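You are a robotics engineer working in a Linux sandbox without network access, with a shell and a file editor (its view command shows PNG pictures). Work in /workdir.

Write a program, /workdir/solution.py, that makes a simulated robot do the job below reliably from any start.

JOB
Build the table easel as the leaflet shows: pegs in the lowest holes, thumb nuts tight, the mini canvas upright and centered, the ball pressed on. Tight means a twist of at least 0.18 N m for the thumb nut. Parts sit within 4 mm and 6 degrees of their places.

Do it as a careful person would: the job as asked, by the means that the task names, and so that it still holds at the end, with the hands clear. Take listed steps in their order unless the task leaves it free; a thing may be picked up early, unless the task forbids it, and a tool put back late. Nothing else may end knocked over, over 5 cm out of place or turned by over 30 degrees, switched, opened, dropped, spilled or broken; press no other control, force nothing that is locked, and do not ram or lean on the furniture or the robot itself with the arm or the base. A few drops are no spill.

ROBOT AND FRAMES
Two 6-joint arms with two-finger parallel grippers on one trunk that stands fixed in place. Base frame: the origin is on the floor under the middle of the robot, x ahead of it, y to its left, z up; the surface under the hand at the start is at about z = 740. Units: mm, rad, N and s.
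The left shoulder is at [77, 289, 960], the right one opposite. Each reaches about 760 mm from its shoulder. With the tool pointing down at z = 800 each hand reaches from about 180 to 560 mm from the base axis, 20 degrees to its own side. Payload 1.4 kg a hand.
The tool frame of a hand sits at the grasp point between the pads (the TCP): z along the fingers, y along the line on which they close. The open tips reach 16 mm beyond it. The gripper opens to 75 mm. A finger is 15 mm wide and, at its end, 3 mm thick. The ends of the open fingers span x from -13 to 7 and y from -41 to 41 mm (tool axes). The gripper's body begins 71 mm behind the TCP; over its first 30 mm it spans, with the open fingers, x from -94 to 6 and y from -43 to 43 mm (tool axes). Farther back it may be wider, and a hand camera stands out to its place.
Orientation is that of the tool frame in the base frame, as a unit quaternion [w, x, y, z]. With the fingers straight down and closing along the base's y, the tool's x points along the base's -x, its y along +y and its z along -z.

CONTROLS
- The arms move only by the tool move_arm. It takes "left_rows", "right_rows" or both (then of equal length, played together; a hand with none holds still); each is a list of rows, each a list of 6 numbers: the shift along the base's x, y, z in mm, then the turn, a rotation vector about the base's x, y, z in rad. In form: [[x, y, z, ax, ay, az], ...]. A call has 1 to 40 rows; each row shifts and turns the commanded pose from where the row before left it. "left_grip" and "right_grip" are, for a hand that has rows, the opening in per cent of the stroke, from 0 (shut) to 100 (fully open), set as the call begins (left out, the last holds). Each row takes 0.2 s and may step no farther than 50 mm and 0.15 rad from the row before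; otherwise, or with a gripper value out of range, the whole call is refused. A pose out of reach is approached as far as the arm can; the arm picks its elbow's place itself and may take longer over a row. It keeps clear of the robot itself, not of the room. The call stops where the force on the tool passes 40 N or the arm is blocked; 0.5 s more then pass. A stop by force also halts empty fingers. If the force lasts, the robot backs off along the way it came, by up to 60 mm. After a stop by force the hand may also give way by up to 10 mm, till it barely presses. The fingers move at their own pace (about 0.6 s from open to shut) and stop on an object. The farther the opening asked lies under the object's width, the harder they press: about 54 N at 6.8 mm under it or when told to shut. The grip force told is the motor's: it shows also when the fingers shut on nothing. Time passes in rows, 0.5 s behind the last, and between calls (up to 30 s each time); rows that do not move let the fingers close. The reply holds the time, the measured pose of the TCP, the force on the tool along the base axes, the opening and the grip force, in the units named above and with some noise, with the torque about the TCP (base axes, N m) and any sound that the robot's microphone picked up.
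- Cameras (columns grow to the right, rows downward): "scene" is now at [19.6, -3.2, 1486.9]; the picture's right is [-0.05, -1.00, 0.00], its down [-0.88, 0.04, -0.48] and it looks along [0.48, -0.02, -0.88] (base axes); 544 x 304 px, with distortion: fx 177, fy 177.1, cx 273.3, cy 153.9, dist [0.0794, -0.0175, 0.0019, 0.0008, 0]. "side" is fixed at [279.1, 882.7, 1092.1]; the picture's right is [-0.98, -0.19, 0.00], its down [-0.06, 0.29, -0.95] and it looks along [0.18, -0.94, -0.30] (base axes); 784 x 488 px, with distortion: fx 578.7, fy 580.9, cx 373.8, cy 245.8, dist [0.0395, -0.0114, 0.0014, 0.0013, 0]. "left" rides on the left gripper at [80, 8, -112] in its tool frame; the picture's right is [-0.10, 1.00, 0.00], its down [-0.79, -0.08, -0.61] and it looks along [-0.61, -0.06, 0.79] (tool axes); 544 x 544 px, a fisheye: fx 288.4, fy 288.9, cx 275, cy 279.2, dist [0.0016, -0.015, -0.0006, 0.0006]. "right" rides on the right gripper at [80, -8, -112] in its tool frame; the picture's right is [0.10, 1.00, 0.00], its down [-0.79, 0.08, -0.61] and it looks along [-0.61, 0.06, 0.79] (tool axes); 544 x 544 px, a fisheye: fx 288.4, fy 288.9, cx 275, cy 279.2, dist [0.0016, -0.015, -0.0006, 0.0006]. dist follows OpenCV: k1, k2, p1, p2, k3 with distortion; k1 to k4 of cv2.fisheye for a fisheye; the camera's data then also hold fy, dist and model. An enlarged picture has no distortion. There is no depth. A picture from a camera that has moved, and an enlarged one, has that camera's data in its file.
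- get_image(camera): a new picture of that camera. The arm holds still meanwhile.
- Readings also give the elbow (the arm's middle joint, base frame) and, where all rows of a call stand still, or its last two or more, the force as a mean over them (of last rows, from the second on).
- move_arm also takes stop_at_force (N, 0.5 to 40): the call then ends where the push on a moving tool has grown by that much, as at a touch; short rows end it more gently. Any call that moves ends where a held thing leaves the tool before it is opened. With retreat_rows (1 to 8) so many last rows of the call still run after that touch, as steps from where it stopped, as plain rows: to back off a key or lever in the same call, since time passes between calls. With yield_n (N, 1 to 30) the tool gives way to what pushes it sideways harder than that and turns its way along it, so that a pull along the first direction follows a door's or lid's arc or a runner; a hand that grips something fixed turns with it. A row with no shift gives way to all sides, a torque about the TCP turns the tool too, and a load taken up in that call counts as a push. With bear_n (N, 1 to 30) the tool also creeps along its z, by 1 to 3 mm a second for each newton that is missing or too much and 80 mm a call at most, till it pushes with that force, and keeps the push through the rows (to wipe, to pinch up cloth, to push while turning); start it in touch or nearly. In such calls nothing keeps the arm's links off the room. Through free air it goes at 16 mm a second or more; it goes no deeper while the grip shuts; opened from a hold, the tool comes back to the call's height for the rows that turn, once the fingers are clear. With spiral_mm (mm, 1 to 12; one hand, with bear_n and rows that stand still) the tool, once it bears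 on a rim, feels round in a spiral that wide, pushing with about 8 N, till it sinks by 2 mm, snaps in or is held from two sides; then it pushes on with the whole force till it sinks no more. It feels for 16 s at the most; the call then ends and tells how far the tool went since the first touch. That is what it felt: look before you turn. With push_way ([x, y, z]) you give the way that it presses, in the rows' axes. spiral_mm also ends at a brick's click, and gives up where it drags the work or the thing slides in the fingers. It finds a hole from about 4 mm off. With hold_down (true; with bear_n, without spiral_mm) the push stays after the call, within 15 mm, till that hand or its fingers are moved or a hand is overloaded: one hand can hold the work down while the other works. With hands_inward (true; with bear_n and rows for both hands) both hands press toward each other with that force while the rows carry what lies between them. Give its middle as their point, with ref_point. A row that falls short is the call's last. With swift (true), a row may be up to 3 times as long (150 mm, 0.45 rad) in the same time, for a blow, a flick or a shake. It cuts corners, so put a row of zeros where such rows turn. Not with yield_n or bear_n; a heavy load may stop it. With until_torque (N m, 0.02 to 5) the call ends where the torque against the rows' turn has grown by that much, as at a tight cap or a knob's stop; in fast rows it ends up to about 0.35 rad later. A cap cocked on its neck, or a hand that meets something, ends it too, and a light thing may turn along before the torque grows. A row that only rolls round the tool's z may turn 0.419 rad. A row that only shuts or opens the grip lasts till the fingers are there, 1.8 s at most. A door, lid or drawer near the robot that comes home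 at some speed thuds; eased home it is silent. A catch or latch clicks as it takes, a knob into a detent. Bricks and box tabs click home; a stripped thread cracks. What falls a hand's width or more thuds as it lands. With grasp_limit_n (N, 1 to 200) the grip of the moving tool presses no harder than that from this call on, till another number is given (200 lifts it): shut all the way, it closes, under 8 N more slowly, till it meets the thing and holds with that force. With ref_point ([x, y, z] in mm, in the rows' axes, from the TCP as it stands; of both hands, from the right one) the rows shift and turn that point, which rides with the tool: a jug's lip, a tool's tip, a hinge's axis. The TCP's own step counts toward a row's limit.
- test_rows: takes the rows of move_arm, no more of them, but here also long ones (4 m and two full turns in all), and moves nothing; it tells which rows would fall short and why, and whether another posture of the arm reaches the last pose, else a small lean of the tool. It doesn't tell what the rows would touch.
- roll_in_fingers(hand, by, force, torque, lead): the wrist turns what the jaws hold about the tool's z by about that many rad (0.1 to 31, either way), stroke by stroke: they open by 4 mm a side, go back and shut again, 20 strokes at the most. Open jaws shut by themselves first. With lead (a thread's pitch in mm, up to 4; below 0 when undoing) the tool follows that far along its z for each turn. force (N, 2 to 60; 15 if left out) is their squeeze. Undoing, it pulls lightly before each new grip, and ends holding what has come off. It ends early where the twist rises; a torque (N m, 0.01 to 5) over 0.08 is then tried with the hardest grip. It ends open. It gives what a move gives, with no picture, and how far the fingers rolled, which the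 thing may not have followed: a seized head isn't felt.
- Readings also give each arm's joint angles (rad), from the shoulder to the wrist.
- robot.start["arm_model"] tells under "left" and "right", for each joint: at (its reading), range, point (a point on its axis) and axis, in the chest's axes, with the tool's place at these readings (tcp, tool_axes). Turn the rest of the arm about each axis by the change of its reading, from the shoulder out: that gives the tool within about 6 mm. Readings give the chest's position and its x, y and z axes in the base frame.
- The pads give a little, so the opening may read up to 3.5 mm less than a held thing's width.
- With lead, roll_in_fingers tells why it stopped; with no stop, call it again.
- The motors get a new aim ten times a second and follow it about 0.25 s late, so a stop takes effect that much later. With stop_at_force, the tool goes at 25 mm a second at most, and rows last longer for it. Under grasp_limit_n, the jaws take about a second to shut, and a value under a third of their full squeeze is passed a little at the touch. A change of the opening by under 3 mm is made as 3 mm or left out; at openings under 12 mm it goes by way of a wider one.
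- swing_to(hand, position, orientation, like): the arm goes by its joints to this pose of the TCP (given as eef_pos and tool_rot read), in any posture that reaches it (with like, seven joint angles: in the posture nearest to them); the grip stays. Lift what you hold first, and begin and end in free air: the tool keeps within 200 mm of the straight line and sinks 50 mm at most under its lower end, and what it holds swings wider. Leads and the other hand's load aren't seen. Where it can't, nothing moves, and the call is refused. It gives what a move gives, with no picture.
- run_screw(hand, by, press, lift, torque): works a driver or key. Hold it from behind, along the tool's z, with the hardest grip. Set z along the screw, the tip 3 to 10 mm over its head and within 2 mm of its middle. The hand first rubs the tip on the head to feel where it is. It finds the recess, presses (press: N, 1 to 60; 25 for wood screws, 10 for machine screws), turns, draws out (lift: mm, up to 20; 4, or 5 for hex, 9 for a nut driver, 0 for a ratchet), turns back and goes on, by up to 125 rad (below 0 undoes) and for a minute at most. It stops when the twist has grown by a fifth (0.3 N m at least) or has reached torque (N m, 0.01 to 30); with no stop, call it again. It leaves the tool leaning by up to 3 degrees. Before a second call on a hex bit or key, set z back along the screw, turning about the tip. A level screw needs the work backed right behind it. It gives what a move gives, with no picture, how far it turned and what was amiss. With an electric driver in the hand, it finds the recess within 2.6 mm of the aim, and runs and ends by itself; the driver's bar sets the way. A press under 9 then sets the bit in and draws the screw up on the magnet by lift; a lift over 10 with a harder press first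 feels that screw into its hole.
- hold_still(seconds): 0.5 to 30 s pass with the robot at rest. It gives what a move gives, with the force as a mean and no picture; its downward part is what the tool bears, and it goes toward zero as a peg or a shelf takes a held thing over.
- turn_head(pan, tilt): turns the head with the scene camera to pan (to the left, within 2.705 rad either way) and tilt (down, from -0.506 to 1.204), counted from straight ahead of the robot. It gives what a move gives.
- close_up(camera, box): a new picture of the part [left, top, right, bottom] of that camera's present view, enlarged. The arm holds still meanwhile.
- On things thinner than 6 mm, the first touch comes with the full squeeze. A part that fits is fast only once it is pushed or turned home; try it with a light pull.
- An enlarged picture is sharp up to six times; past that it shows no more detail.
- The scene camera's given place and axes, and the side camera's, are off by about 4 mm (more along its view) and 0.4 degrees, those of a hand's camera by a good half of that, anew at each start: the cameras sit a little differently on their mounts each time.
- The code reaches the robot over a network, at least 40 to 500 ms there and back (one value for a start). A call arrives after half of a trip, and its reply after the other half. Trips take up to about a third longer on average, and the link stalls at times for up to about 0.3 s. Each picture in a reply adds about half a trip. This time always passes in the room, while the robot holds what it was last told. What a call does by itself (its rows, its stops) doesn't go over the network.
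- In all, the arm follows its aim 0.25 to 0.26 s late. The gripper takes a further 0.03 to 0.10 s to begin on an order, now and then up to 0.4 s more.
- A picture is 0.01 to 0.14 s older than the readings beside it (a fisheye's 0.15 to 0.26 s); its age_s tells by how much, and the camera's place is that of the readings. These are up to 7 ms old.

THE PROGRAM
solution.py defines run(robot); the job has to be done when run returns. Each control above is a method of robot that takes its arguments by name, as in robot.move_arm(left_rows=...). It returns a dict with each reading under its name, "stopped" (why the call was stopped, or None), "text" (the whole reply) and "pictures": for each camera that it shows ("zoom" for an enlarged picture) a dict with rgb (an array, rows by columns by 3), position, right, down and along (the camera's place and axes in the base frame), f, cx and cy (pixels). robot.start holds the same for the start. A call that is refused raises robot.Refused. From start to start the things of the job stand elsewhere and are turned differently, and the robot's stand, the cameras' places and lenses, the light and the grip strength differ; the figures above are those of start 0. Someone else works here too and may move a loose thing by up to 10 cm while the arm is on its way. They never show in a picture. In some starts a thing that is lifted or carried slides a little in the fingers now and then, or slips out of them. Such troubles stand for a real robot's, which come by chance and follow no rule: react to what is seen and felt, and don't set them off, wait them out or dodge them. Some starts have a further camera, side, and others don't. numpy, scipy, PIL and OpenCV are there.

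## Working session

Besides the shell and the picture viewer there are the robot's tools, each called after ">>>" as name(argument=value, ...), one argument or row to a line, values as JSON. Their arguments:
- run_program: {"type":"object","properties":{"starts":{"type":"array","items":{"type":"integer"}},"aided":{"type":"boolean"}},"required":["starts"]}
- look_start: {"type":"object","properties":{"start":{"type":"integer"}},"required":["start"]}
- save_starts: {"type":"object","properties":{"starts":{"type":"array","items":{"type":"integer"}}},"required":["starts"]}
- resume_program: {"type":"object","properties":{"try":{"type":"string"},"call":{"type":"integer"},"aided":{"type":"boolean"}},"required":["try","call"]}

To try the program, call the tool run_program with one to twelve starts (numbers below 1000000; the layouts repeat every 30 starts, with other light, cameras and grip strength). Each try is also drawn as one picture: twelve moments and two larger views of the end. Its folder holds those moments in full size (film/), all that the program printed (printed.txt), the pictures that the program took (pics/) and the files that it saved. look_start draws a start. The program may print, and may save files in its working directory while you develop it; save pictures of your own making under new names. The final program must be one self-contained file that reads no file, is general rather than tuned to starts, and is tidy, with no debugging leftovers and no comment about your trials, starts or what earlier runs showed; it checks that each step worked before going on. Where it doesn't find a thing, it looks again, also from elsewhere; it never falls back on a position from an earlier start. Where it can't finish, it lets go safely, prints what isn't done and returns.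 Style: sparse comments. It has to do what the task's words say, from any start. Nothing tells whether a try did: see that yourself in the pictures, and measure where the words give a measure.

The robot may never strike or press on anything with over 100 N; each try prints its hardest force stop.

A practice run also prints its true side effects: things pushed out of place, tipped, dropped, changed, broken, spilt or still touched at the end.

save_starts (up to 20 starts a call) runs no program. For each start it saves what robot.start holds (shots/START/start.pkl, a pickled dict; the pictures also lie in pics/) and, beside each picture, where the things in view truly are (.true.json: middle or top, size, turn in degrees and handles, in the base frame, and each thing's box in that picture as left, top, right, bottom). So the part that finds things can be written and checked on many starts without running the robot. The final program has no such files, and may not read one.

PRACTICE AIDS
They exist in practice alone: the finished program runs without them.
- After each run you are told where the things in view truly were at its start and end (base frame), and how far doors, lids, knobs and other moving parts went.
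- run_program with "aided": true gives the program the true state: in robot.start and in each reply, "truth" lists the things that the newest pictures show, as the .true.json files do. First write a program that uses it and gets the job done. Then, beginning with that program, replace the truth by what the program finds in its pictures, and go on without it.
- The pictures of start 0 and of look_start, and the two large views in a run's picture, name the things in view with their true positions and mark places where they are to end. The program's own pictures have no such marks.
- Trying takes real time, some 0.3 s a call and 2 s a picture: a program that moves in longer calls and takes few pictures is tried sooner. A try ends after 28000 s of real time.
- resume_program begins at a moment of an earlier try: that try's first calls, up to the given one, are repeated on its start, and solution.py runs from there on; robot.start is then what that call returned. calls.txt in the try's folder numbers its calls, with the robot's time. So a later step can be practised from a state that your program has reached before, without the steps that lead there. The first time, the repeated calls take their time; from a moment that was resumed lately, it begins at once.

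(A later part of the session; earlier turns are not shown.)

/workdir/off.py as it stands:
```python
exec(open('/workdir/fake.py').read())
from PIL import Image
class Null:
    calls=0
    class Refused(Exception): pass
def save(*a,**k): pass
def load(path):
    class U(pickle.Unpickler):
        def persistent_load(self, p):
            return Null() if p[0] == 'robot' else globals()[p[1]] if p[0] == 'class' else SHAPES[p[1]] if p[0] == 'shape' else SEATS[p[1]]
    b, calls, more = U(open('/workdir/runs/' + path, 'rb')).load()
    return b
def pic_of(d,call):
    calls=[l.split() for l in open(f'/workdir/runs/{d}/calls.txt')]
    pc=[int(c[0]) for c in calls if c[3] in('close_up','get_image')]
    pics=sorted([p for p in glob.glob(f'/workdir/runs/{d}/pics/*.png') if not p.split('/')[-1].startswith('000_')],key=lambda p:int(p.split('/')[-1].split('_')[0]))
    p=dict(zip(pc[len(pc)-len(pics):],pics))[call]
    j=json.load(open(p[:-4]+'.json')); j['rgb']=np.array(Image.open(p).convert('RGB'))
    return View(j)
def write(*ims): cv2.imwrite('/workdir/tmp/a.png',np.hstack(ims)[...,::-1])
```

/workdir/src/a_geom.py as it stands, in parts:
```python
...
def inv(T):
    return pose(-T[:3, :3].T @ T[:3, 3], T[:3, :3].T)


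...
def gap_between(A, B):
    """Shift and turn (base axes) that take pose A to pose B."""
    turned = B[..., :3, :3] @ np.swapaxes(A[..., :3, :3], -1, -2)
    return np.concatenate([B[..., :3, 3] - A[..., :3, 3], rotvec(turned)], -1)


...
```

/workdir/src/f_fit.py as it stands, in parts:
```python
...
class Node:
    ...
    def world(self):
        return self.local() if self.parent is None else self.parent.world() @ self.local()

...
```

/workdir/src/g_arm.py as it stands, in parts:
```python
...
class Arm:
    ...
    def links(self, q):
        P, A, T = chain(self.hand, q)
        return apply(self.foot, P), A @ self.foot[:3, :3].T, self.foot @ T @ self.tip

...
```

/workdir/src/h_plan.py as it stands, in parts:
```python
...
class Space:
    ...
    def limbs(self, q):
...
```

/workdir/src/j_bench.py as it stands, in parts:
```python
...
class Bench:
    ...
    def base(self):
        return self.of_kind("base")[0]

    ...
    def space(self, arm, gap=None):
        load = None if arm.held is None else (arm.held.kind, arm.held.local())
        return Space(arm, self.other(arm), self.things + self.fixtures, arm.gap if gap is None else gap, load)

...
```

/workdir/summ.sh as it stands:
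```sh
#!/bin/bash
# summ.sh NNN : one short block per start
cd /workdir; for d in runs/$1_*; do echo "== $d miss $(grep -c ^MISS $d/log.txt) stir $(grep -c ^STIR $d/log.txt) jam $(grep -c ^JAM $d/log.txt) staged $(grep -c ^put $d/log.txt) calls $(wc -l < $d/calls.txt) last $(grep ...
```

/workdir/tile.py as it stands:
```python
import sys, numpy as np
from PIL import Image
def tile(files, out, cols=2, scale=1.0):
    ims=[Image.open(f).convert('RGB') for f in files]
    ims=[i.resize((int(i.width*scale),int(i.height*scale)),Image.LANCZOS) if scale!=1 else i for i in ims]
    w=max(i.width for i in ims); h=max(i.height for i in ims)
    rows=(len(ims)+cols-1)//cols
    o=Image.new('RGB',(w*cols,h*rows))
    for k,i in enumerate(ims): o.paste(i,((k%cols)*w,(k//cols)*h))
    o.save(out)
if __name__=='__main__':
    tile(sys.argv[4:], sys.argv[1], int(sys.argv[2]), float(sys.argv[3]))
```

View /workdir/tmp/a.png

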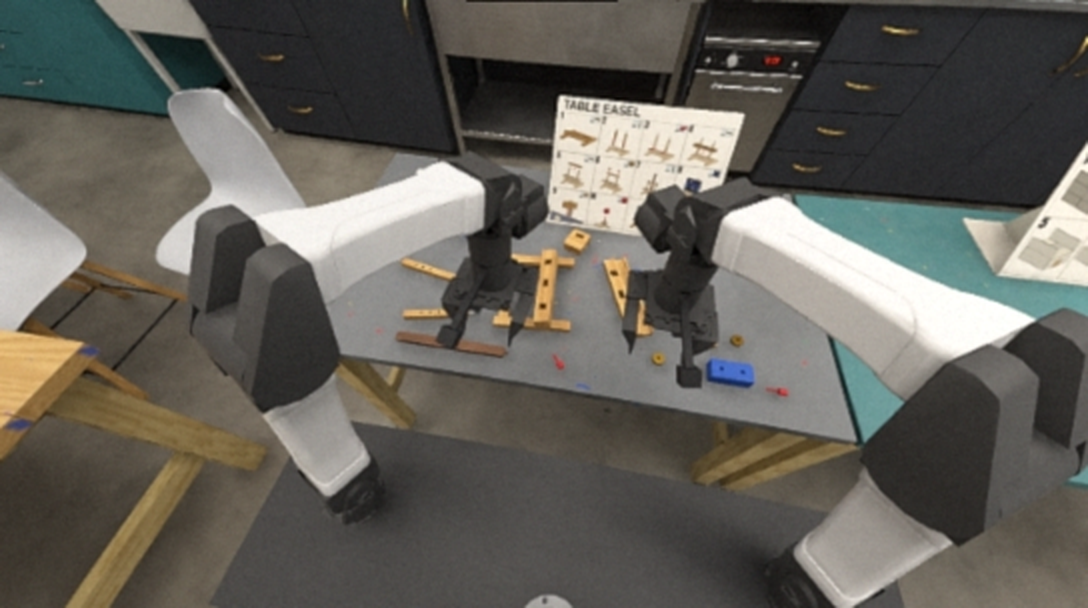

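>>> run_program(
  starts=[0,2,4,5,6,7,8,9],
  aided=true,
)

```text
start 0: the program ran to its end; ended at 2113 s after 969 calls; force stops 1, the hardest at 44 N; side effects: none; picture: runs/033_start0/film.png
truly, at the start (base frame, mm): easel base middle [558.0, 5.0, 764.0], turned 171.0 degrees; easel upright middle [430.0, 271.0, 748.0], turned 2.0 degrees; ledge peg middle [523.0, -274.0, 747.0], turned -21.0 degrees; easel upright middle [465.0, 286.0, 748.0], turned 0.0 degrees; ledge peg middle [379.0, -59.0, 747.0], turned 47.0 degrees; canvas ledge middle [422.0, -468.0, 750.0], turned 13.0 degrees; cross rail middle [606.0, -391.0, 748.0], turned -120.0 degrees; easel mast middle [350.0, 283.0, 746.0], turned 9.0 degrees; mini canvas middle [553.0, 322.0, 821.0], turned -78.0 degrees; canvas clamp middle [585.0, -148.0, 753.0], turned -62.0 degrees; thumb nut middle [455.0, -226.0, 747.0], turned 110.0 degrees; thumb nut middle [311.0, -239.0, 747.0], turned -123.0 degrees; mast ball middle [330.0, 52.0, 751.0], turned 50.0 degrees; peg holder middle [360.0, -350.0, 755.0], turned -90.0 degrees; canvas holder middle [553.0, 322.0, 755.0], turned -78.0 degrees
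truly, at the end (base frame, mm): easel base middle [576.0, -273.0, 764.0], turned 104.0 degrees; easel upright middle [571.0, -208.0, 848.0], turned 103.0 degrees; ledge peg middle [584.0, -205.0, 803.0], turned 111.0 degrees; easel upright middle [602.0, -334.0, 848.0], turned 103.0 degrees; ledge peg middle [615.0, -331.0, 803.0], turned 99.0 degrees; canvas ledge middle [605.0, -267.0, 821.0], turned 104.0 degrees; cross rail middle [573.0, -275.0, 915.0], turned -76.0 degrees; easel mast middle [532.0, -449.0, 775.0], turned 88.0 degrees; mini canvas middle [634.0, -57.0, 759.0], turned 112.0 degrees; canvas clamp middle [484.0, -447.0, 770.0], turned 89.0 degrees; thumb nut middle [556.0, -211.0, 930.0], turned 142.0 degrees; thumb nut middle [587.0, -338.0, 930.0], turned -8.0 degrees; mast ball middle [659.0, -455.0, 752.0], turned 78.0 degrees; peg holder middle [360.0, -350.0, 755.0], turned -90.0 degrees; canvas holder middle [551.0, 322.0, 755.0], turned -78.0 degrees

start 2: the program ran to its end; ended at 1939 s after 901 calls; force stops 1, the hardest at 46 N; side effects: none; picture: runs/033_start2/film.png
truly, at the start (base frame, mm): easel base middle [517.0, 110.0, 764.0], turned -87.0 degrees; easel upright middle [418.0, 458.0, 748.0], turned -3.0 degrees; ledge peg middle [388.0, -104.0, 747.0], turned 152.0 degrees; easel upright middle [565.0, 392.0, 748.0], turned -6.0 degrees; ledge peg middle [440.0, -213.0, 747.0], turned 76.0 degrees; canvas ledge middle [533.0, -52.0, 750.0], turned 3.0 degrees; cross rail middle [580.0, -152.0, 748.0], turned -13.0 degrees; easel mast middle [347.0, 341.0, 746.0], turned -3.0 degrees; mini canvas middle [721.0, 381.0, 821.0], turned -85.0 degrees; canvas clamp middle [296.0, -123.0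, 753.0], turned -178.0 degrees; thumb nut middle [362.0, -43.0, 747.0], turned -45.0 degrees; thumb nut middle [468.0, -362.0, 747.0], turned -4.0 degrees; mast ball middle [523.0, -291.0, 751.0], turned -48.0 degrees; peg holder middle [360.0, -250.0, 755.0], turned -90.0 degrees
truly, at the end (base frame, mm): easel base middle [379.0, 86.0, 764.0], turned 177.0 degrees; easel upright middle [444.0, 92.0, 848.0], turned -3.0 degrees; ledge peg middle [315.0, 111.0, 803.0], turned 164.0 degrees; easel upright middle [314.0, 99.0, 848.0], turned -3.0 degrees; ledge peg middle [445.0, 107.0, 803.0], turned 166.0 degrees; canvas ledge middle [381.0, 115.0, 821.0], turned 177.0 degrees; cross rail middle [378.0, 81.0, 915.0], turned -3.0 degrees; easel mast middle [379.0, 87.0, 887.0], turned -3.0 degrees; mini canvas middle [368.0, 110.0, 898.0], turned 177.0 degrees; canvas clamp middle [378.0, 81.0, 975.0], turned 177.0 degrees; thumb nut middle [314.0, 82.0, 930.0], turned 61.0 degrees; thumb nut middle [443.0, 76.0, 930.0], turned 79.0 degrees; mast ball middle [378.0, 60.0, 1014.0], turned -12.0 degrees; peg holder middle [360.0, -250.0, 755.0], turned -90.0 degrees; wine charm box middle [380.0, -690.0, 753.0], turned -82.0 degrees; canvas holder middle [564.0, 369.0, 755.0], turned -85.0 degrees

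start 4: the program ran to its end; ended at 395 s after 168 calls; force stops 0; side effects: kit easel base is still touched; picture: runs/033_start4/film.png
truly, at the start (base frame, mm): easel base middle [564.0, 191.0, 764.0], turned -1.0 degrees; easel upright middle [504.0, 469.0, 748.0], turned -1.0 degrees; ledge peg middle [318.0, 257.0, 747.0], turned 81.0 degrees; easel upright middle [441.0, 514.0, 748.0], turned 10.0 degrees; ledge peg middle [305.0, -113.0, 747.0], turned -107.0 degrees; canvas ledge middle [332.0, 25.0, 750.0], turned -91.0 degrees; cross rail middle [476.0, 38.0, 748.0], turned -20.0 degrees; easel mast middle [368.0, 565.0, 746.0], turned 1.0 degrees; mini canvas middle [652.0, 497.0, 821.0], turned -114.0 degrees; canvas clamp middle [604.0, -155.0, 753.0], turned 76.0 degrees; thumb nut middle [432.0, -110.0, 747.0], turned 76.0 degrees; thumb nut middle [584.0, -246.0, 747.0], turned 10.0 degrees; mast ball middle [540.0, -67.0, 751.0], turned -75.0 degrees; wine charm box middle [380.0, -590.0, 753.0], turned -82.0 degrees; peg holder middle [360.0, -150.0, 755.0], turned -90.0 degrees; varnish jar middle [380.0, -690.0, 760.0], turned -90.0 degrees
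truly, at the end (base frame, mm): easel base middle [564.0, 191.0, 764.0], turned -1.0 degrees; easel upright middle [504.0, 469.0, 748.0], turned -1.0 degrees; ledge peg middle [318.0, 257.0, 747.0], turned 81.0 degrees; easel upright middle [441.0, 514.0, 748.0], turned 10.0 degrees; ledge peg middle [305.0, -113.0, 747.0], turned -107.0 degrees; canvas ledge middle [451.0, -317.0, 750.0], turned 169.0 degrees; cross rail middle [382.0, 355.0, 748.0], turned -18.0 degrees; easel mast middle [368.0, 565.0, 746.0], turned 1.0 degrees; mini canvas middle [652.0, 497.0, 821.0], turned -114.0 degrees; canvas clamp middle [604.0, -155.0, 753.0], turned 76.0 degrees; thumb nut middle [432.0, -110.0, 747.0], turned 76.0 degrees; thumb nut middle [584.0, -246.0, 747.0], turned 10.0 degrees; mast ball middle [540.0, -67.0, 751.0], turned -75.0 degrees; canvas holder middle [653.0, 497.0, 755.0], turned -114.0 degrees; wine charm box middle [380.0, -590.0, 753.0], turned -82.0 degrees; leaflet middle [824.0, 73.0, 873.0], turned -81.0 degrees

start 5: the program ran to its end; ended at 2530 s after 1248 calls; force stops 0; side effects: none; picture: runs/033_start5/film.png
truly, at the start (base frame, mm): easel base middle [536.0, 175.0, 764.0], turned 61.0 degrees; easel upright middle [392.0, 445.0, 748.0], turned -10.0 degrees; ledge peg middle [371.0, 83.0, 747.0], turned 152.0 degrees; easel upright middle [457.0, 476.0, 748.0], turned 1.0 degrees; ledge peg middle [315.0, 114.0, 747.0], turned 146.0 degrees; canvas ledge middle [472.0, -24.0, 750.0], turned 2.0 degrees; cross rail middle [481.0, -147.0, 748.0], turned 5.0 degrees; easel mast middle [337.0, 494.0, 746.0], turned 2.0 degrees; mini canvas middle [611.0, 493.0, 821.0], turned -63.0 degrees; canvas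 clamp middle [297.0, -127.0, 753.0], turned -4.0 degrees; thumb nut middle [618.0, -210.0, 747.0], turned 117.0 degrees; thumb nut middle [480.0, -233.0, 747.0], turned -147.0 degrees; mast ball middle [620.0, -64.0, 751.0], turned -145.0 degrees; peg holder middle [360.0, -200.0, 755.0], turned -90.0 degrees
truly, at the end (base frame, mm): easel base middle [355.0, 44.0, 764.0], turned 104.0 degrees; easel upright middle [349.0, 110.0, 848.0], turned 103.0 degrees; ledge peg middle [391.0, -13.0, 803.0], turned 101.0 degrees; easel upright middle [380.0, -17.0, 848.0], turned 103.0 degrees; ledge peg middle [362.0, 112.0, 803.0], turned 98.0 degrees; canvas ledge middle [383.0, 51.0, 821.0], turned 104.0 degrees; cross rail middle [351.0, 43.0, 915.0], turned 104.0 degrees; easel mast middle [356.0, 44.0, 887.0], turned 104.0 degrees; mini canvas middle [379.0, 51.0, 899.0], turned 105.0 degrees; canvas clamp middle [351.0, 43.0, 976.0], turned 104.0 degrees; thumb nut middle [333.0, 106.0, 930.0], turned -174.0 degrees; thumb nut middle [364.0, -20.0, 930.0], turned 34.0 degrees; mast ball middle [330.0, 38.0, 1014.0], turned -33.0 degrees; wine charm box middle [380.0, -640.0, 753.0], turned -82.0 degrees; varnish jar middle [380.0, -740.0, 760.0], turned -90.0 degrees; peg holder middle [360.0, -200.0, 755.0], turned -90.0 degrees

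start 6: the program ran to its end; ended at 2711 s after 1222 calls; force stops 0; side effects: kit easel mast on the floor; kit easel clamp on the floor; kit easel ball on the floor; kit easel picture is still touched; picture: runs/033_start6/film.png
truly, at the start (base frame, mm): easel base middle [547.0, 183.0, 764.0], turned 2.0 degrees; easel upright middle [468.0, 400.0, 748.0], turned 5.0 degrees; ledge peg middle [367.0, 24.0, 747.0], turned 24.0 degrees; easel upright middle [515.0, 436.0, 748.0], turned 0.0 degrees; ledge peg middle [493.0, -357.0, 747.0], turned -157.0 degrees; canvas ledge middle [523.0, 4.0, 750.0], turned -1.0 degrees; cross rail middle [538.0, -120.0, 748.0], turned -6.0 degrees; easel mast middle [397.0, 387.0, 746.0], turned -3.0 degrees; mini canvas middle [614.0, 456.0, 821.0], turned -71.0 degrees; canvas clamp middle [665.0, -205.0, 753.0], turned -130.0 degrees; thumb nut middle [589.0, -60.0, 747.0], turned 115.0 degrees; thumb nut middle [684.0, -13.0, 747.0], turned -173.0 degrees; mast ball middle [358.0, -62.0, 751.0], turned 40.0 degrees; wine charm box middle [430.0, -640.0, 753.0], turned -82.0 degrees; peg holder middle [410.0, -200.0, 755.0], turned -90.0 degrees; varnish jar middle [430.0, -740.0, 760.0], turned -90.0 degrees
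truly, at the end (base frame, mm): easel base middle [492.0, 109.0, 764.0], turned 42.0 degrees; easel upright middle [450.0, 58.0, 848.0], turned 41.0 degrees; ledge peg middle [459.0, 49.0, 803.0], turned 46.0 degrees; easel upright middle [547.0, 145.0, 848.0], turned 41.0 degrees; ledge peg middle [555.0, 136.0, 803.0], turned 49.0 degrees; canvas ledge middle [512.0, 88.0, 821.0], turned 42.0 degrees; cross rail middle [489.0, 112.0, 915.0], turned 42.0 degrees; easel mast middle [319.0, 755.0, 18.0], turned 114.0 degrees; mini canvas middle [438.0, 431.0, 856.0], turned -55.0 degrees; canvas clamp middle [284.0, 852.0, 25.0], turned 165.0 degrees; thumb nut middle [439.0, 71.0, 930.0], turned 135.0 degrees; thumb nut middle [536.0, 157.0, 930.0], turned -104.0 degrees; mast ball middle [261.0, 870.0, 26.0], turned -157.0 degrees; canvas holder middle [612.0, 454.0, 755.0], turned -70.0 degrees; wine charm box middle [430.0, -640.0, 753.0], turned -82.0 degrees; varnish jar middle [430.0, -740.0, 760.0], turned -90.0 degrees

start 7: the program ran to its end; ended at 1981 s after 771 calls; force stops 0; side effects: none; picture: runs/033_start7/film.png
truly, at the start (base frame, mm): easel base middle [488.0, 184.0, 764.0], turned -138.0 degrees; easel upright middle [347.0, 457.0, 748.0], turned 3.0 degrees; ledge peg middle [422.0, -200.0, 747.0], turned 87.0 degrees; easel upright middle [410.0, 448.0, 748.0], turned -5.0 degrees; ledge peg middle [445.0, -118.0, 747.0], turned -41.0 degrees; canvas ledge middle [289.0, 128.0, 750.0], turned 85.0 degrees; cross rail middle [357.0, -28.0, 748.0], turned -7.0 degrees; easel mast middle [292.0, 498.0, 746.0], turned 4.0 degrees; mini canvas middle [510.0, 468.0, 821.0], turned -108.0 degrees; canvas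 clamp middle [522.0, -37.0, 753.0], turned -139.0 degrees; thumb nut middle [267.0, -126.0, 747.0], turned 54.0 degrees; thumb nut middle [618.0, -75.0, 747.0], turned -154.0 degrees; mast ball middle [612.0, -5.0, 751.0], turned -87.0 degrees; peg holder middle [310.0, -200.0, 755.0], turned -90.0 degrees; wine charm box middle [330.0, -640.0, 753.0], turned -82.0 degrees; canvas holder middle [510.0, 468.0, 755.0], turned -108.0 degrees
truly, at the end (base frame, mm): easel base middle [379.0, 117.0, 764.0], turned -177.0 degrees; easel upright middle [443.0, 130.0, 848.0], turned 3.0 degrees; ledge peg middle [443.0, 142.0, 803.0], turned 178.0 degrees; easel upright middle [314.0, 123.0, 848.0], turned 2.0 degrees; ledge peg middle [313.0, 136.0, 803.0], turned 177.0 degrees; canvas ledge middle [377.0, 146.0, 821.0], turned -177.0 degrees; cross rail middle [379.0, 112.0, 915.0], turned 3.0 degrees; easel mast middle [378.0, 118.0, 887.0], turned 3.0 degrees; mini canvas middle [378.0, 140.0, 898.0], turned -177.0 degrees; canvas clamp middle [378.0, 112.0, 976.0], turned -177.0 degrees; thumb nut middle [444.0, 114.0, 930.0], turned 89.0 degrees; thumb nut middle [315.0, 107.0, 930.0], turned 178.0 degrees; mast ball middle [379.0, 91.0, 1014.0], turned -106.0 degrees; wine charm box middle [330.0, -640.0, 753.0], turned -82.0 degrees; canvas holder middle [510.0, 468.0, 755.0], turned -108.0 degrees; varnish jar middle [330.0, -740.0, 760.0], turned -90.0 degrees

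start 8: the program ran to its end; ended at 494 s after 154 calls; force stops 0; side effects: none; picture: runs/033_start8/film.png
truly, at the start (base frame, mm): easel base middle [336.0, 140.0, 764.0], turned -171.0 degrees; easel upright middle [283.0, 445.0, 748.0], turned -1.0 degrees; ledge peg middle [188.0, 57.0, 747.0], turned 15.0 degrees; easel upright middle [360.0, 410.0, 748.0], turned -24.0 degrees; ledge peg middle [397.0, -271.0, 747.0], turned -88.0 degrees; canvas ledge middle [347.0, -32.0, 750.0], turned 173.0 degrees; cross rail middle [285.0, -159.0, 748.0], turned -6.0 degrees; easel mast middle [236.0, 415.0, 746.0], turned -4.0 degrees; mini canvas middle [582.0, 366.0, 821.0], turned -84.0 degrees; canvas clamp middle [517.0, -300.0, 753.0], turned 179.0 degrees; thumb nut middle [581.0, -156.0, 747.0], turned 120.0 degrees; thumb nut middle [315.0, -395.0, 747.0], turned 10.0 degrees; mast ball middle [516.0, 10.0, 751.0], turned 67.0 degrees; peg holder middle [260.0, -250.0, 755.0], turned -90.0 degrees; canvas holder middle [583.0, 366.0, 755.0], turned -84.0 degrees; leaflet middle [735.0, -76.0, 873.0], turned -94.0 degrees
truly, at the end (base frame, mm): easel base middle [336.0, 140.0, 764.0], turned -171.0 degrees; easel upright middle [283.0, 445.0, 748.0], turned -1.0 degrees; ledge peg middle [188.0, 57.0, 747.0], turned 15.0 degrees; easel upright middle [360.0, 410.0, 748.0], turned -24.0 degrees; ledge peg middle [397.0, -271.0, 747.0], turned -88.0 degrees; canvas ledge middle [472.0, -420.0, 750.0], turned 177.0 degrees; cross rail middle [285.0, -159.0, 748.0], turned -6.0 degrees; easel mast middle [236.0, 415.0, 746.0], turned -4.0 degrees; mini canvas middle [582.0, 366.0, 821.0], turned -84.0 degrees; canvas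 clamp middle [517.0, -300.0, 753.0], turned 179.0 degrees; thumb nut middle [581.0, -156.0, 747.0], turned 120.0 degrees; thumb nut middle [315.0, -395.0, 747.0], turned 10.0 degrees; mast ball middle [516.0, 10.0, 751.0], turned 67.0 degrees; peg holder middle [260.0, -250.0, 755.0], turned -90.0 degrees; wine charm box middle [280.0, -690.0, 753.0], turned -82.0 degrees; brush box middle [390.0, -730.0, 751.0], turned -92.0 degrees

start 9: the program ran to its end; ended at 1691 s after 667 calls; force stops 2, the hardest at 47 N; side effects: kit easel mast is still touched; kit easel rail is still touched; picture: runs/033_start9/film.png
truly, at the start (base frame, mm): easel base middle [402.0, 237.0, 764.0], turned -124.0 degrees; easel upright middle [498.0, 482.0, 748.0], turned -1.0 degrees; ledge peg middle [312.0, -65.0, 747.0], turned 113.0 degrees; easel upright middle [407.0, 483.0, 748.0], turned 9.0 degrees; ledge peg middle [618.0, -171.0, 747.0], turned -94.0 degrees; canvas ledge middle [430.0, 24.0, 750.0], turned -167.0 degrees; cross rail middle [435.0, -72.0, 748.0], turned 178.0 degrees; easel mast middle [329.0, 561.0, 746.0], turned 1.0 degrees; mini canvas middle [678.0, 510.0, 821.0], turned -118.0 degrees; canvas clamp middle [363.0, -250.0, 753.0], turned -109.0 degrees; thumb nut middle [629.0, 191.0, 747.0], turned -11.0 degrees; thumb nut middle [650.0, -69.0, 747.0], turned -12.0 degrees; mast ball middle [645.0, 244.0, 751.0], turned 34.0 degrees; wine charm box middle [380.0, -590.0, 753.0], turned -82.0 degrees; peg holder middle [360.0, -150.0, 755.0], turned -90.0 degrees; varnish jar middle [380.0, -690.0, 760.0], turned -90.0 degrees
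truly, at the end (base frame, mm): easel base middle [393.0, 15.0, 764.0], turned 166.0 degrees; easel upright middle [334.0, 45.0, 849.0], turned -14.0 degrees; ledge peg middle [463.0, 22.0, 803.0], turned 161.0 degrees; easel upright middle [460.0, 13.0, 849.0], turned -14.0 degrees; ledge peg middle [338.0, 57.0, 804.0], turned 162.0 degrees; canvas ledge middle [401.0, 46.0, 821.0], turned 165.0 degrees; cross rail middle [395.0, 20.0, 917.0], turned 165.0 degrees; easel mast middle [395.0, 18.0, 945.0], turned -15.0 degrees; mini canvas middle [678.0, 510.0, 821.0], turned -118.0 degrees; canvas clamp middle [363.0, -250.0, 753.0], turned -109.0 degrees; thumb nut middle [457.0, 3.0, 932.0], turned -16.0 degrees; thumb nut middle [332.0, 36.0, 932.0], turned -93.0 degrees; mast ball middle [645.0, 244.0, 751.0], turned 34.0 degrees; peg holder middle [360.0, -150.0, 755.0], turned -90.0 degrees; wine charm box middle [380.0, -590.0, 753.0], turned -82.0 degrees; varnish jar middle [380.0, -690.0, 760.0], turned -90.0 degrees
```

```bash
cd /workdir; ./summ.sh 033 12
```

```text
== runs/033_start0 miss 6 stir 6 jam 9 staged 5 calls 969 last 11 ball 1121 125
97:TROUBLE the ball isn't where it was 
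756:RESEAT canvas right 2.3779270216746715 True
812:RESEAT clamp right 0.7979003170412751 False
885:TROUBLE the clamp doesn't go in 
887:   # 917 move_arm heard: thud
892:   # 922 move_arm heard: thud
923:TROUBLE the right arm was stopped: stopped in row 19 (right hand): the force on the tool passed its limit 
959:TROUBLE no grip gets the clamp to its place 
970:TROUBLE no grip gets the clamp to its place 
982:TROUBLE no grip gets the clamp to its place 
994:TROUBLE no grip gets the clamp to its place 
1005:TROUBLE no grip gets the clamp to its place 
VERDICT upright[0,1,0] upright[-1,1,0] peg[-1,-2,0] peg[-1,-2,-1] ledge[-1,1,-1] rail[-1,3,0] nut[-1,2,0] nut[0,1,0] mast[-160,108,-95] canvas[196,-56,-153] clamp[-147,167,-182] ball[-197,-8,-270]
== runs/033_start2 miss 5 stir 9 jam 11 staged 3 calls 901 last 11 ball 1396 140
564:   # 562 move_arm stops so far: 1, the hardest at 46 N stopped in row 3 (left hand): the held thing left t
565:TROUBLE the mast has slipped from the fingers 
890:TROUBLE the ball can't be made out at the easel 
985:TROUBLE the canvas holder isn't back in its place 
996:TROUBLE the canvas holder isn't back in its place 
1006:TROUBLE the canvas holder isn't back in its place 
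1017:TROUBLE the canvas holder isn't back in its place 
1027:TROUBLE the canvas holder isn't back in its place 
1037:TROUBLE the canvas holder isn't back in its place 
1048:TROUBLE the canvas holder isn't back in its place 
VERDICT upright[0,2,0] upright[1,2,0] peg[0,-3,-1] peg[0,0,0] ledge[0,1,-1] rail[1,5,0] nut[1,4,0] nut[0,4,1] mast[0,4,0] canvas[12,4,-1] clamp[1,7,-2] ball[0,8,-1]
== runs/033_start4 miss 0 stir 0 jam 0 staged 2 calls 168 last 
100:   # 54 move_arm stopped in row 5 (right hand): the held thing left the tool; the commanded pose is now th
101:TROUBLE the right arm was stopped: stopped in row 5 (right hand): the held thing left the tool; the comman
146:TROUBLE the fingers don't get down to the base 
166:TROUBLE the fingers don't get down to the base 
186:TROUBLE the fingers don't get down to the base 
206:TROUBLE the fingers don't get down to the base 
226:TROUBLE the fingers don't get down to the base 
246:TROUBLE the fingers don't get down to the base 
VERDICT upright[0,301,-48] upright[-130,301,-48] peg[-182,92,-41] peg[-312,92,-41] ledge[-104,-460,-154] rail[-185,187,-137] nut[-62,-270,-234] nut[-192,-270,-234] mast[-202,394,-74] canvas[83,343,-19] clamp[46,-299,-281] ball[-19,-226,-309]
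== runs/033_start5 miss 13 stir 17 jam 16 staged 5 calls 1248 last 11 ball 1583 175
213:RESEAT upright left 0.6544984694978736 False
286:TROUBLE the peg isn't where it was 
708:RESEAT canvas right 1.5973556123550163 True
805:TROUBLE the canvas doesn't go in 
1012:TROUBLE the peg can't be found 
1050:RESEAT canvas left 2.244454163965603 True
1178:DONE 1925 233
VERDICT upright[0,2,0] upright[0,1,0] peg[1,1,0] peg[-1,-1,0] ledge[0,1,-1] rail[0,4,0] nut[1,4,1] nut[0,3,0] mast[0,4,0] canvas[1,2,0] clamp[0,6,-1] ball[0,8,-1]
== runs/033_start6 miss 11 stir 14 jam 15 staged 8 calls 1222 last 11 ball 1646 191
446:TROUBLE the right arm was stopped: out of reach 
553:TROUBLE the nut doesn't go in 
697:RESEAT mast left 1.7353981633974482 False
738:RESEAT mast left 1.7353981633974482 True
838:TROUBLE no grip gets the clamp to its place 
984:RESEAT canvas left 2.349588740160609 True
1075:TROUBLE the canvas doesn't go in 
1077:   # 1139 move_arm heard: thud, thud, thud, thud
1082:TROUBLE no free way for the left arm 
1088:TROUBLE no free way for the left arm 
1105:TROUBLE no free way for the left arm 
1111:TROUBLE no free way for the left arm 
VERDICT upright[0,2,0] upright[0,1,0] peg[0,-1,0] peg[0,0,0] ledge[1,1,-1] rail[0,4,0] nut[0,4,1] nut[0,3,0] mast[304,742,-752] canvas[175,306,10] clamp[343,848,-818] ball[338,863,-854]
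== runs/033_start7 miss 1 stir 4 jam 5 staged 5 calls 771 last 11 ball 1224 117
745:DONE 1275 136
VERDICT upright[0,2,0] upright[0,2,0] peg[0,0,0] peg[0,-1,0] ledge[0,1,-1] rail[0,5,0] nut[0,3,0] nut[-1,4,0] mast[1,4,0] canvas[0,5,-1] clamp[1,7,-1] ball[1,8,-1]
== runs/033_start8 miss 0 stir 0 jam 0 staged 1 calls 154 last 
104:TROUBLE the peg isn't where it was 
126:TROUBLE the peg isn't where it was 
148:TROUBLE the peg isn't where it was 
169:TROUBLE the peg isn't where it was 
190:TROUBLE the peg isn't where it was 
212:TROUBLE the peg isn't where it was 
234:TROUBLE the peg isn't where it was 
VERDICT upright[-1,-230,-142] upright[-131,-230,-142] peg[224,89,-41] peg[94,89,-41] ledge[-47,608,34] rail[97,312,-115] nut[-131,355,-123] nut[-261,355,-123] mast[56,-254,-188] canvas[-278,-141,-105] clamp[-110,497,-141] ball[-157,182,-237]
== runs/033_start9 miss 5 stir 8 jam 2 staged 5 calls 667 last 7 nut 899 74
636:TROUBLE the mast doesn't go in 
641:TROUBLE no free way for the left arm 
645:TROUBLE the left arm was stopped: out of reach 
648:TROUBLE no free way for the left arm 
651:TROUBLE no free way for the left arm 
655:TROUBLE the left arm was stopped: out of reach 
659:TROUBLE the left arm was stopped: out of reach 
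VERDICT upright[0,-3,0] upright[0,-3,0] peg[-1,-2,0] peg[-1,-6,0] ledge[0,-2,-1] rail[-1,-6,1] nut[0,-7,1] nut[-1,-9,0] mast[-1,-9,57] canvas[-157,-500,-168] clamp[-35,301,-175] ball[-189,-251,-314]
```

View /workdir/runs/033_start7/film.png

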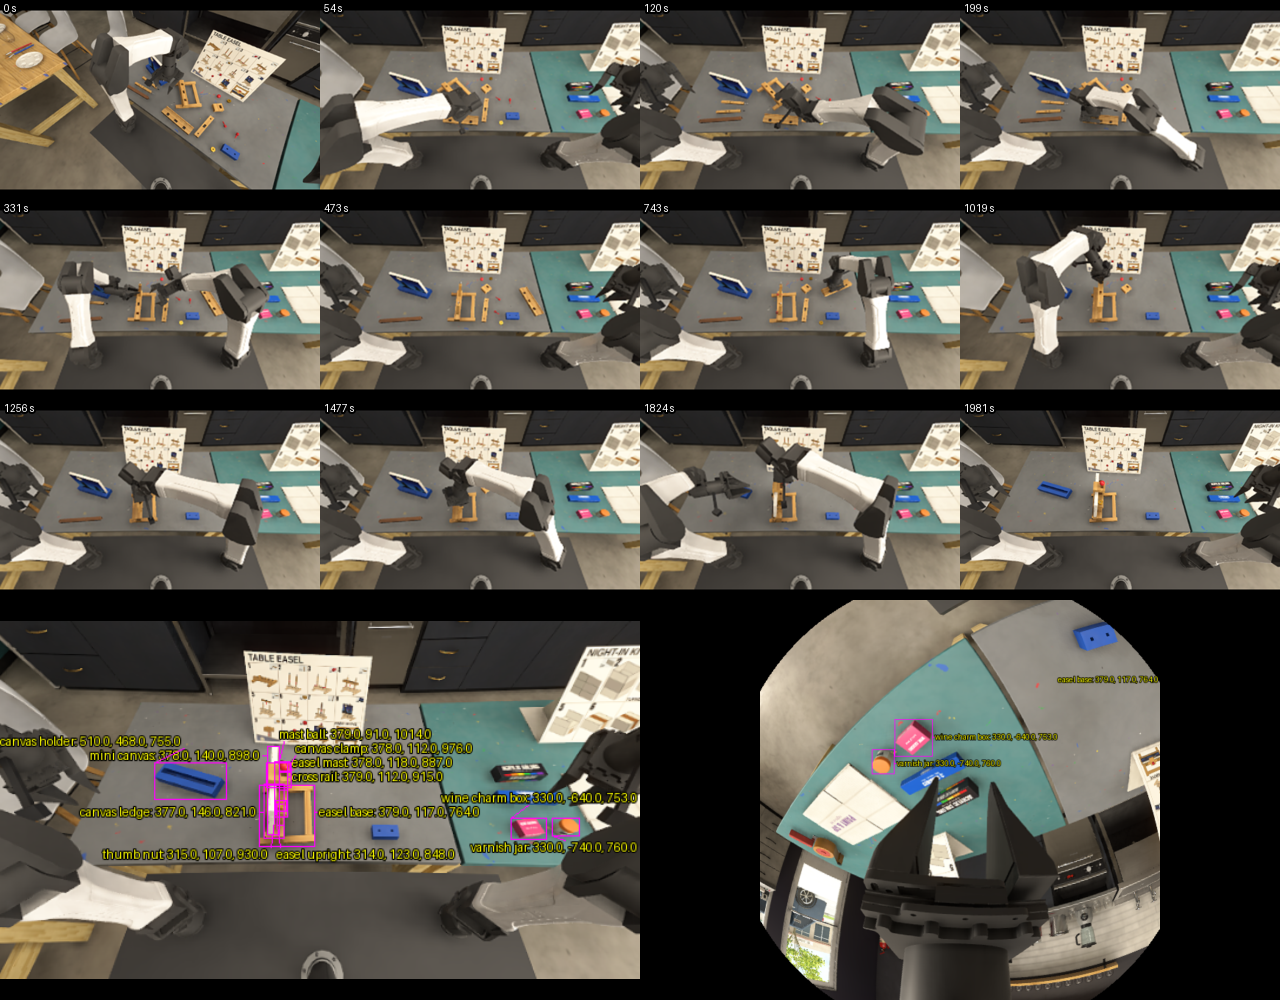

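```bash
cd /workdir && grep ^CLOCK runs/033_start{7,5,2,6,0}/log.txt | awk '{printf "%s ", $NF; if ($3=="ball") print ""}'; ls runs/033_start7/film
```

```text
upright[0,3,0] upright[0,2,0] peg[-1,1,0] peg[1,0,0] ledge[1,0,-1] rail[0,1,1] nut[0,1,0] nut[-1,2,0] mast[0,3,0] canvas[1,3,-1] clamp[1,4,-1] ball[1,8,0] 
upright[1,2,0] upright[0,2,0] peg[-1,0,0] peg[-1,-1,0] ledge[-1,0,-1] rail[-1,0,1] nut[0,1,0] nut[0,2,0] mast[0,3,0] canvas[-1,4,-1] clamp[1,6,-1] ball[1,7,0] 
upright[0,2,0] upright[0,2,0] peg[0,0,0] peg[0,0,0] ledge[1,0,-1] rail[-1,1,1] nut[0,1,1] nut[0,1,0] mast[-1,4,0] canvas[12,1,-1] clamp[1,7,-2] ball[1,8,0] 
upright[0,1,0] upright[0,1,0] peg[0,-1,0] peg[0,-1,0] ledge[1,0,-1] rail[1,0,1] nut[0,1,1] nut[0,2,0] mast[0,3,0] canvas[0,1,-1] clamp[1,2,-1] ball[1,3,0] 
upright[0,3,0] upright[-1,3,0] peg[0,-1,0] peg[0,0,0] ledge[-1,0,-1] rail[-1,1,1] nut[1,3,0] nut[0,0,1] mast[0,3,0] canvas[10,3,-1] clamp[0,5,-1] ball[-1,5,-1] 
00_0s.png
01_54s.png
02_120s.png
03_199s.png
04_331s.png
05_473s.png
06_743s.png
07_1019s.png
08_1256s.png
09_1477s.png
10_1824s.png
11_1981s.png
```

```bash
cd /workdir && sed -n 96,101p runs/033_start4/log.txt | cut -c1-250; sed -n 140,147p runs/033_start4/log.txt | cut -c1-200; sed -n 99,105p runs/033_start8/log.txt | cut -c1-200; cat > tmp/t.py <<'E'
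exec(open('/workdir/off.py').read())
import re
f=sorted(glob.glob('runs/033_start4/state_t*.pkl'),key=lambda s:int(re.findall(r't(\d+)\.pkl',s)[0]))[1]; print(f)
b=load(f[5:]); arm=b.arms[0]
print(inv(b.base().world())@arm.T, arm.q, arm.q_read, arm.gap, gap_between(arm.aim,arm.read), arm.force)
print(arm.links(arm.q)[0], b.space(arm).limbs(arm.q[None]))
E
python tmp/t.py; python tile.py tmp/a.png 2 1 runs/033_start4/film/11*.png runs/033_start8/w001.jpg
```

```text
look ledge 0.99 [1.48] [ 0.04 -0.02  0.    0.    0.   -0.01] [ 0.01 -0.05 -0.25  0.01  0.1   0.  ]
at grip [ 0.61  1.11  0.6   0.17 -0.05  0.06] None [-0.47 -0.36  1.07]
shut 55.6 56 [-0.5  -0.9   0.96]
hold ledge 0.97 [ 1.59  0.08  0.38 -0.56  0.19 -0.1 ] 55.6
   # 54 move_arm stopped in row 5 (right hand): the held thing left the tool; the commanded pose is now the measured one
TROUBLE the right arm was stopped: stopped in row 5 (right hand): the held thing left the tool; the commanded pose is now the measured one 
hold ledge 0.97 [ 3.98  0.09 -1.64 -0.   -0.28 -0.23] 55.5
put None [-2.02  0.47  0.48] [ 0.82 -0.23  0.56 -0.27  0.15 -0.15]
BASE ('left', np.float64(4.21225755099481))
look base 0.98 [1.47] [0.72 1.65 0.   0.   0.   0.09] [-0.02 -0.01 -0.26 -0.07  0.19 -0.01]
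look base 0.97 [1.45] [-0.07  0.39  0.    0.    0.    0.05] [-0.02  0.07 -0.57 -0.06  0.25  0.  ]
at grip [ 1.47  5.3  15.56  2.45 -0.58  0.37] None [-5.44 -2.2  27.8 ]
TROUBLE the fingers don't get down to the base 
SAVED t102 call 102
hold ledge 0.93 [ 0.07 -0.01  0.24 -0.5   0.19  0.  ] 55.7
put None [ 3.5  -1.19  5.86] [ 0.66  0.07  2.99 -0.08 -0.25  0.03]
HEMMED peg
look peg 0.04 [0.08 0.06 0.06] [ 0.01 -0.   -0.25 -0.    1.83 -0.  ] [ 0.    0.01  0.04  0.   -0.   -0.  ]
     shown 1
TROUBLE the peg isn't where it was 
SAVED t67 call 67
runs/033_start4/state_t102.pkl
[[ -0.01   1.     0.01 -92.55]
 [  0.98   0.01   0.17  19.26]
 [  0.17   0.01  -0.98  36.5 ]
 [  0.     0.     0.     1.  ]] [ 0.38  0.86  1.52  0.85  1.71 -1.18] [ 0.38  0.83  1.52  0.78  1.71 -1.18] 36.6 [ 1.    3.84 13.07  0.04 -0.01  0.01] [-5.44 -2.2  27.8 ]
[[  73.96  301.36  956.55]
 [  92.53  293.95  957.11]
 [ 272.21  218.9  1135.37]
 [ 474.78  140.77 1006.97]
 [ 471.88  143.38  933.08]
 [ 471.88  143.38  933.08]] [111.1]
```

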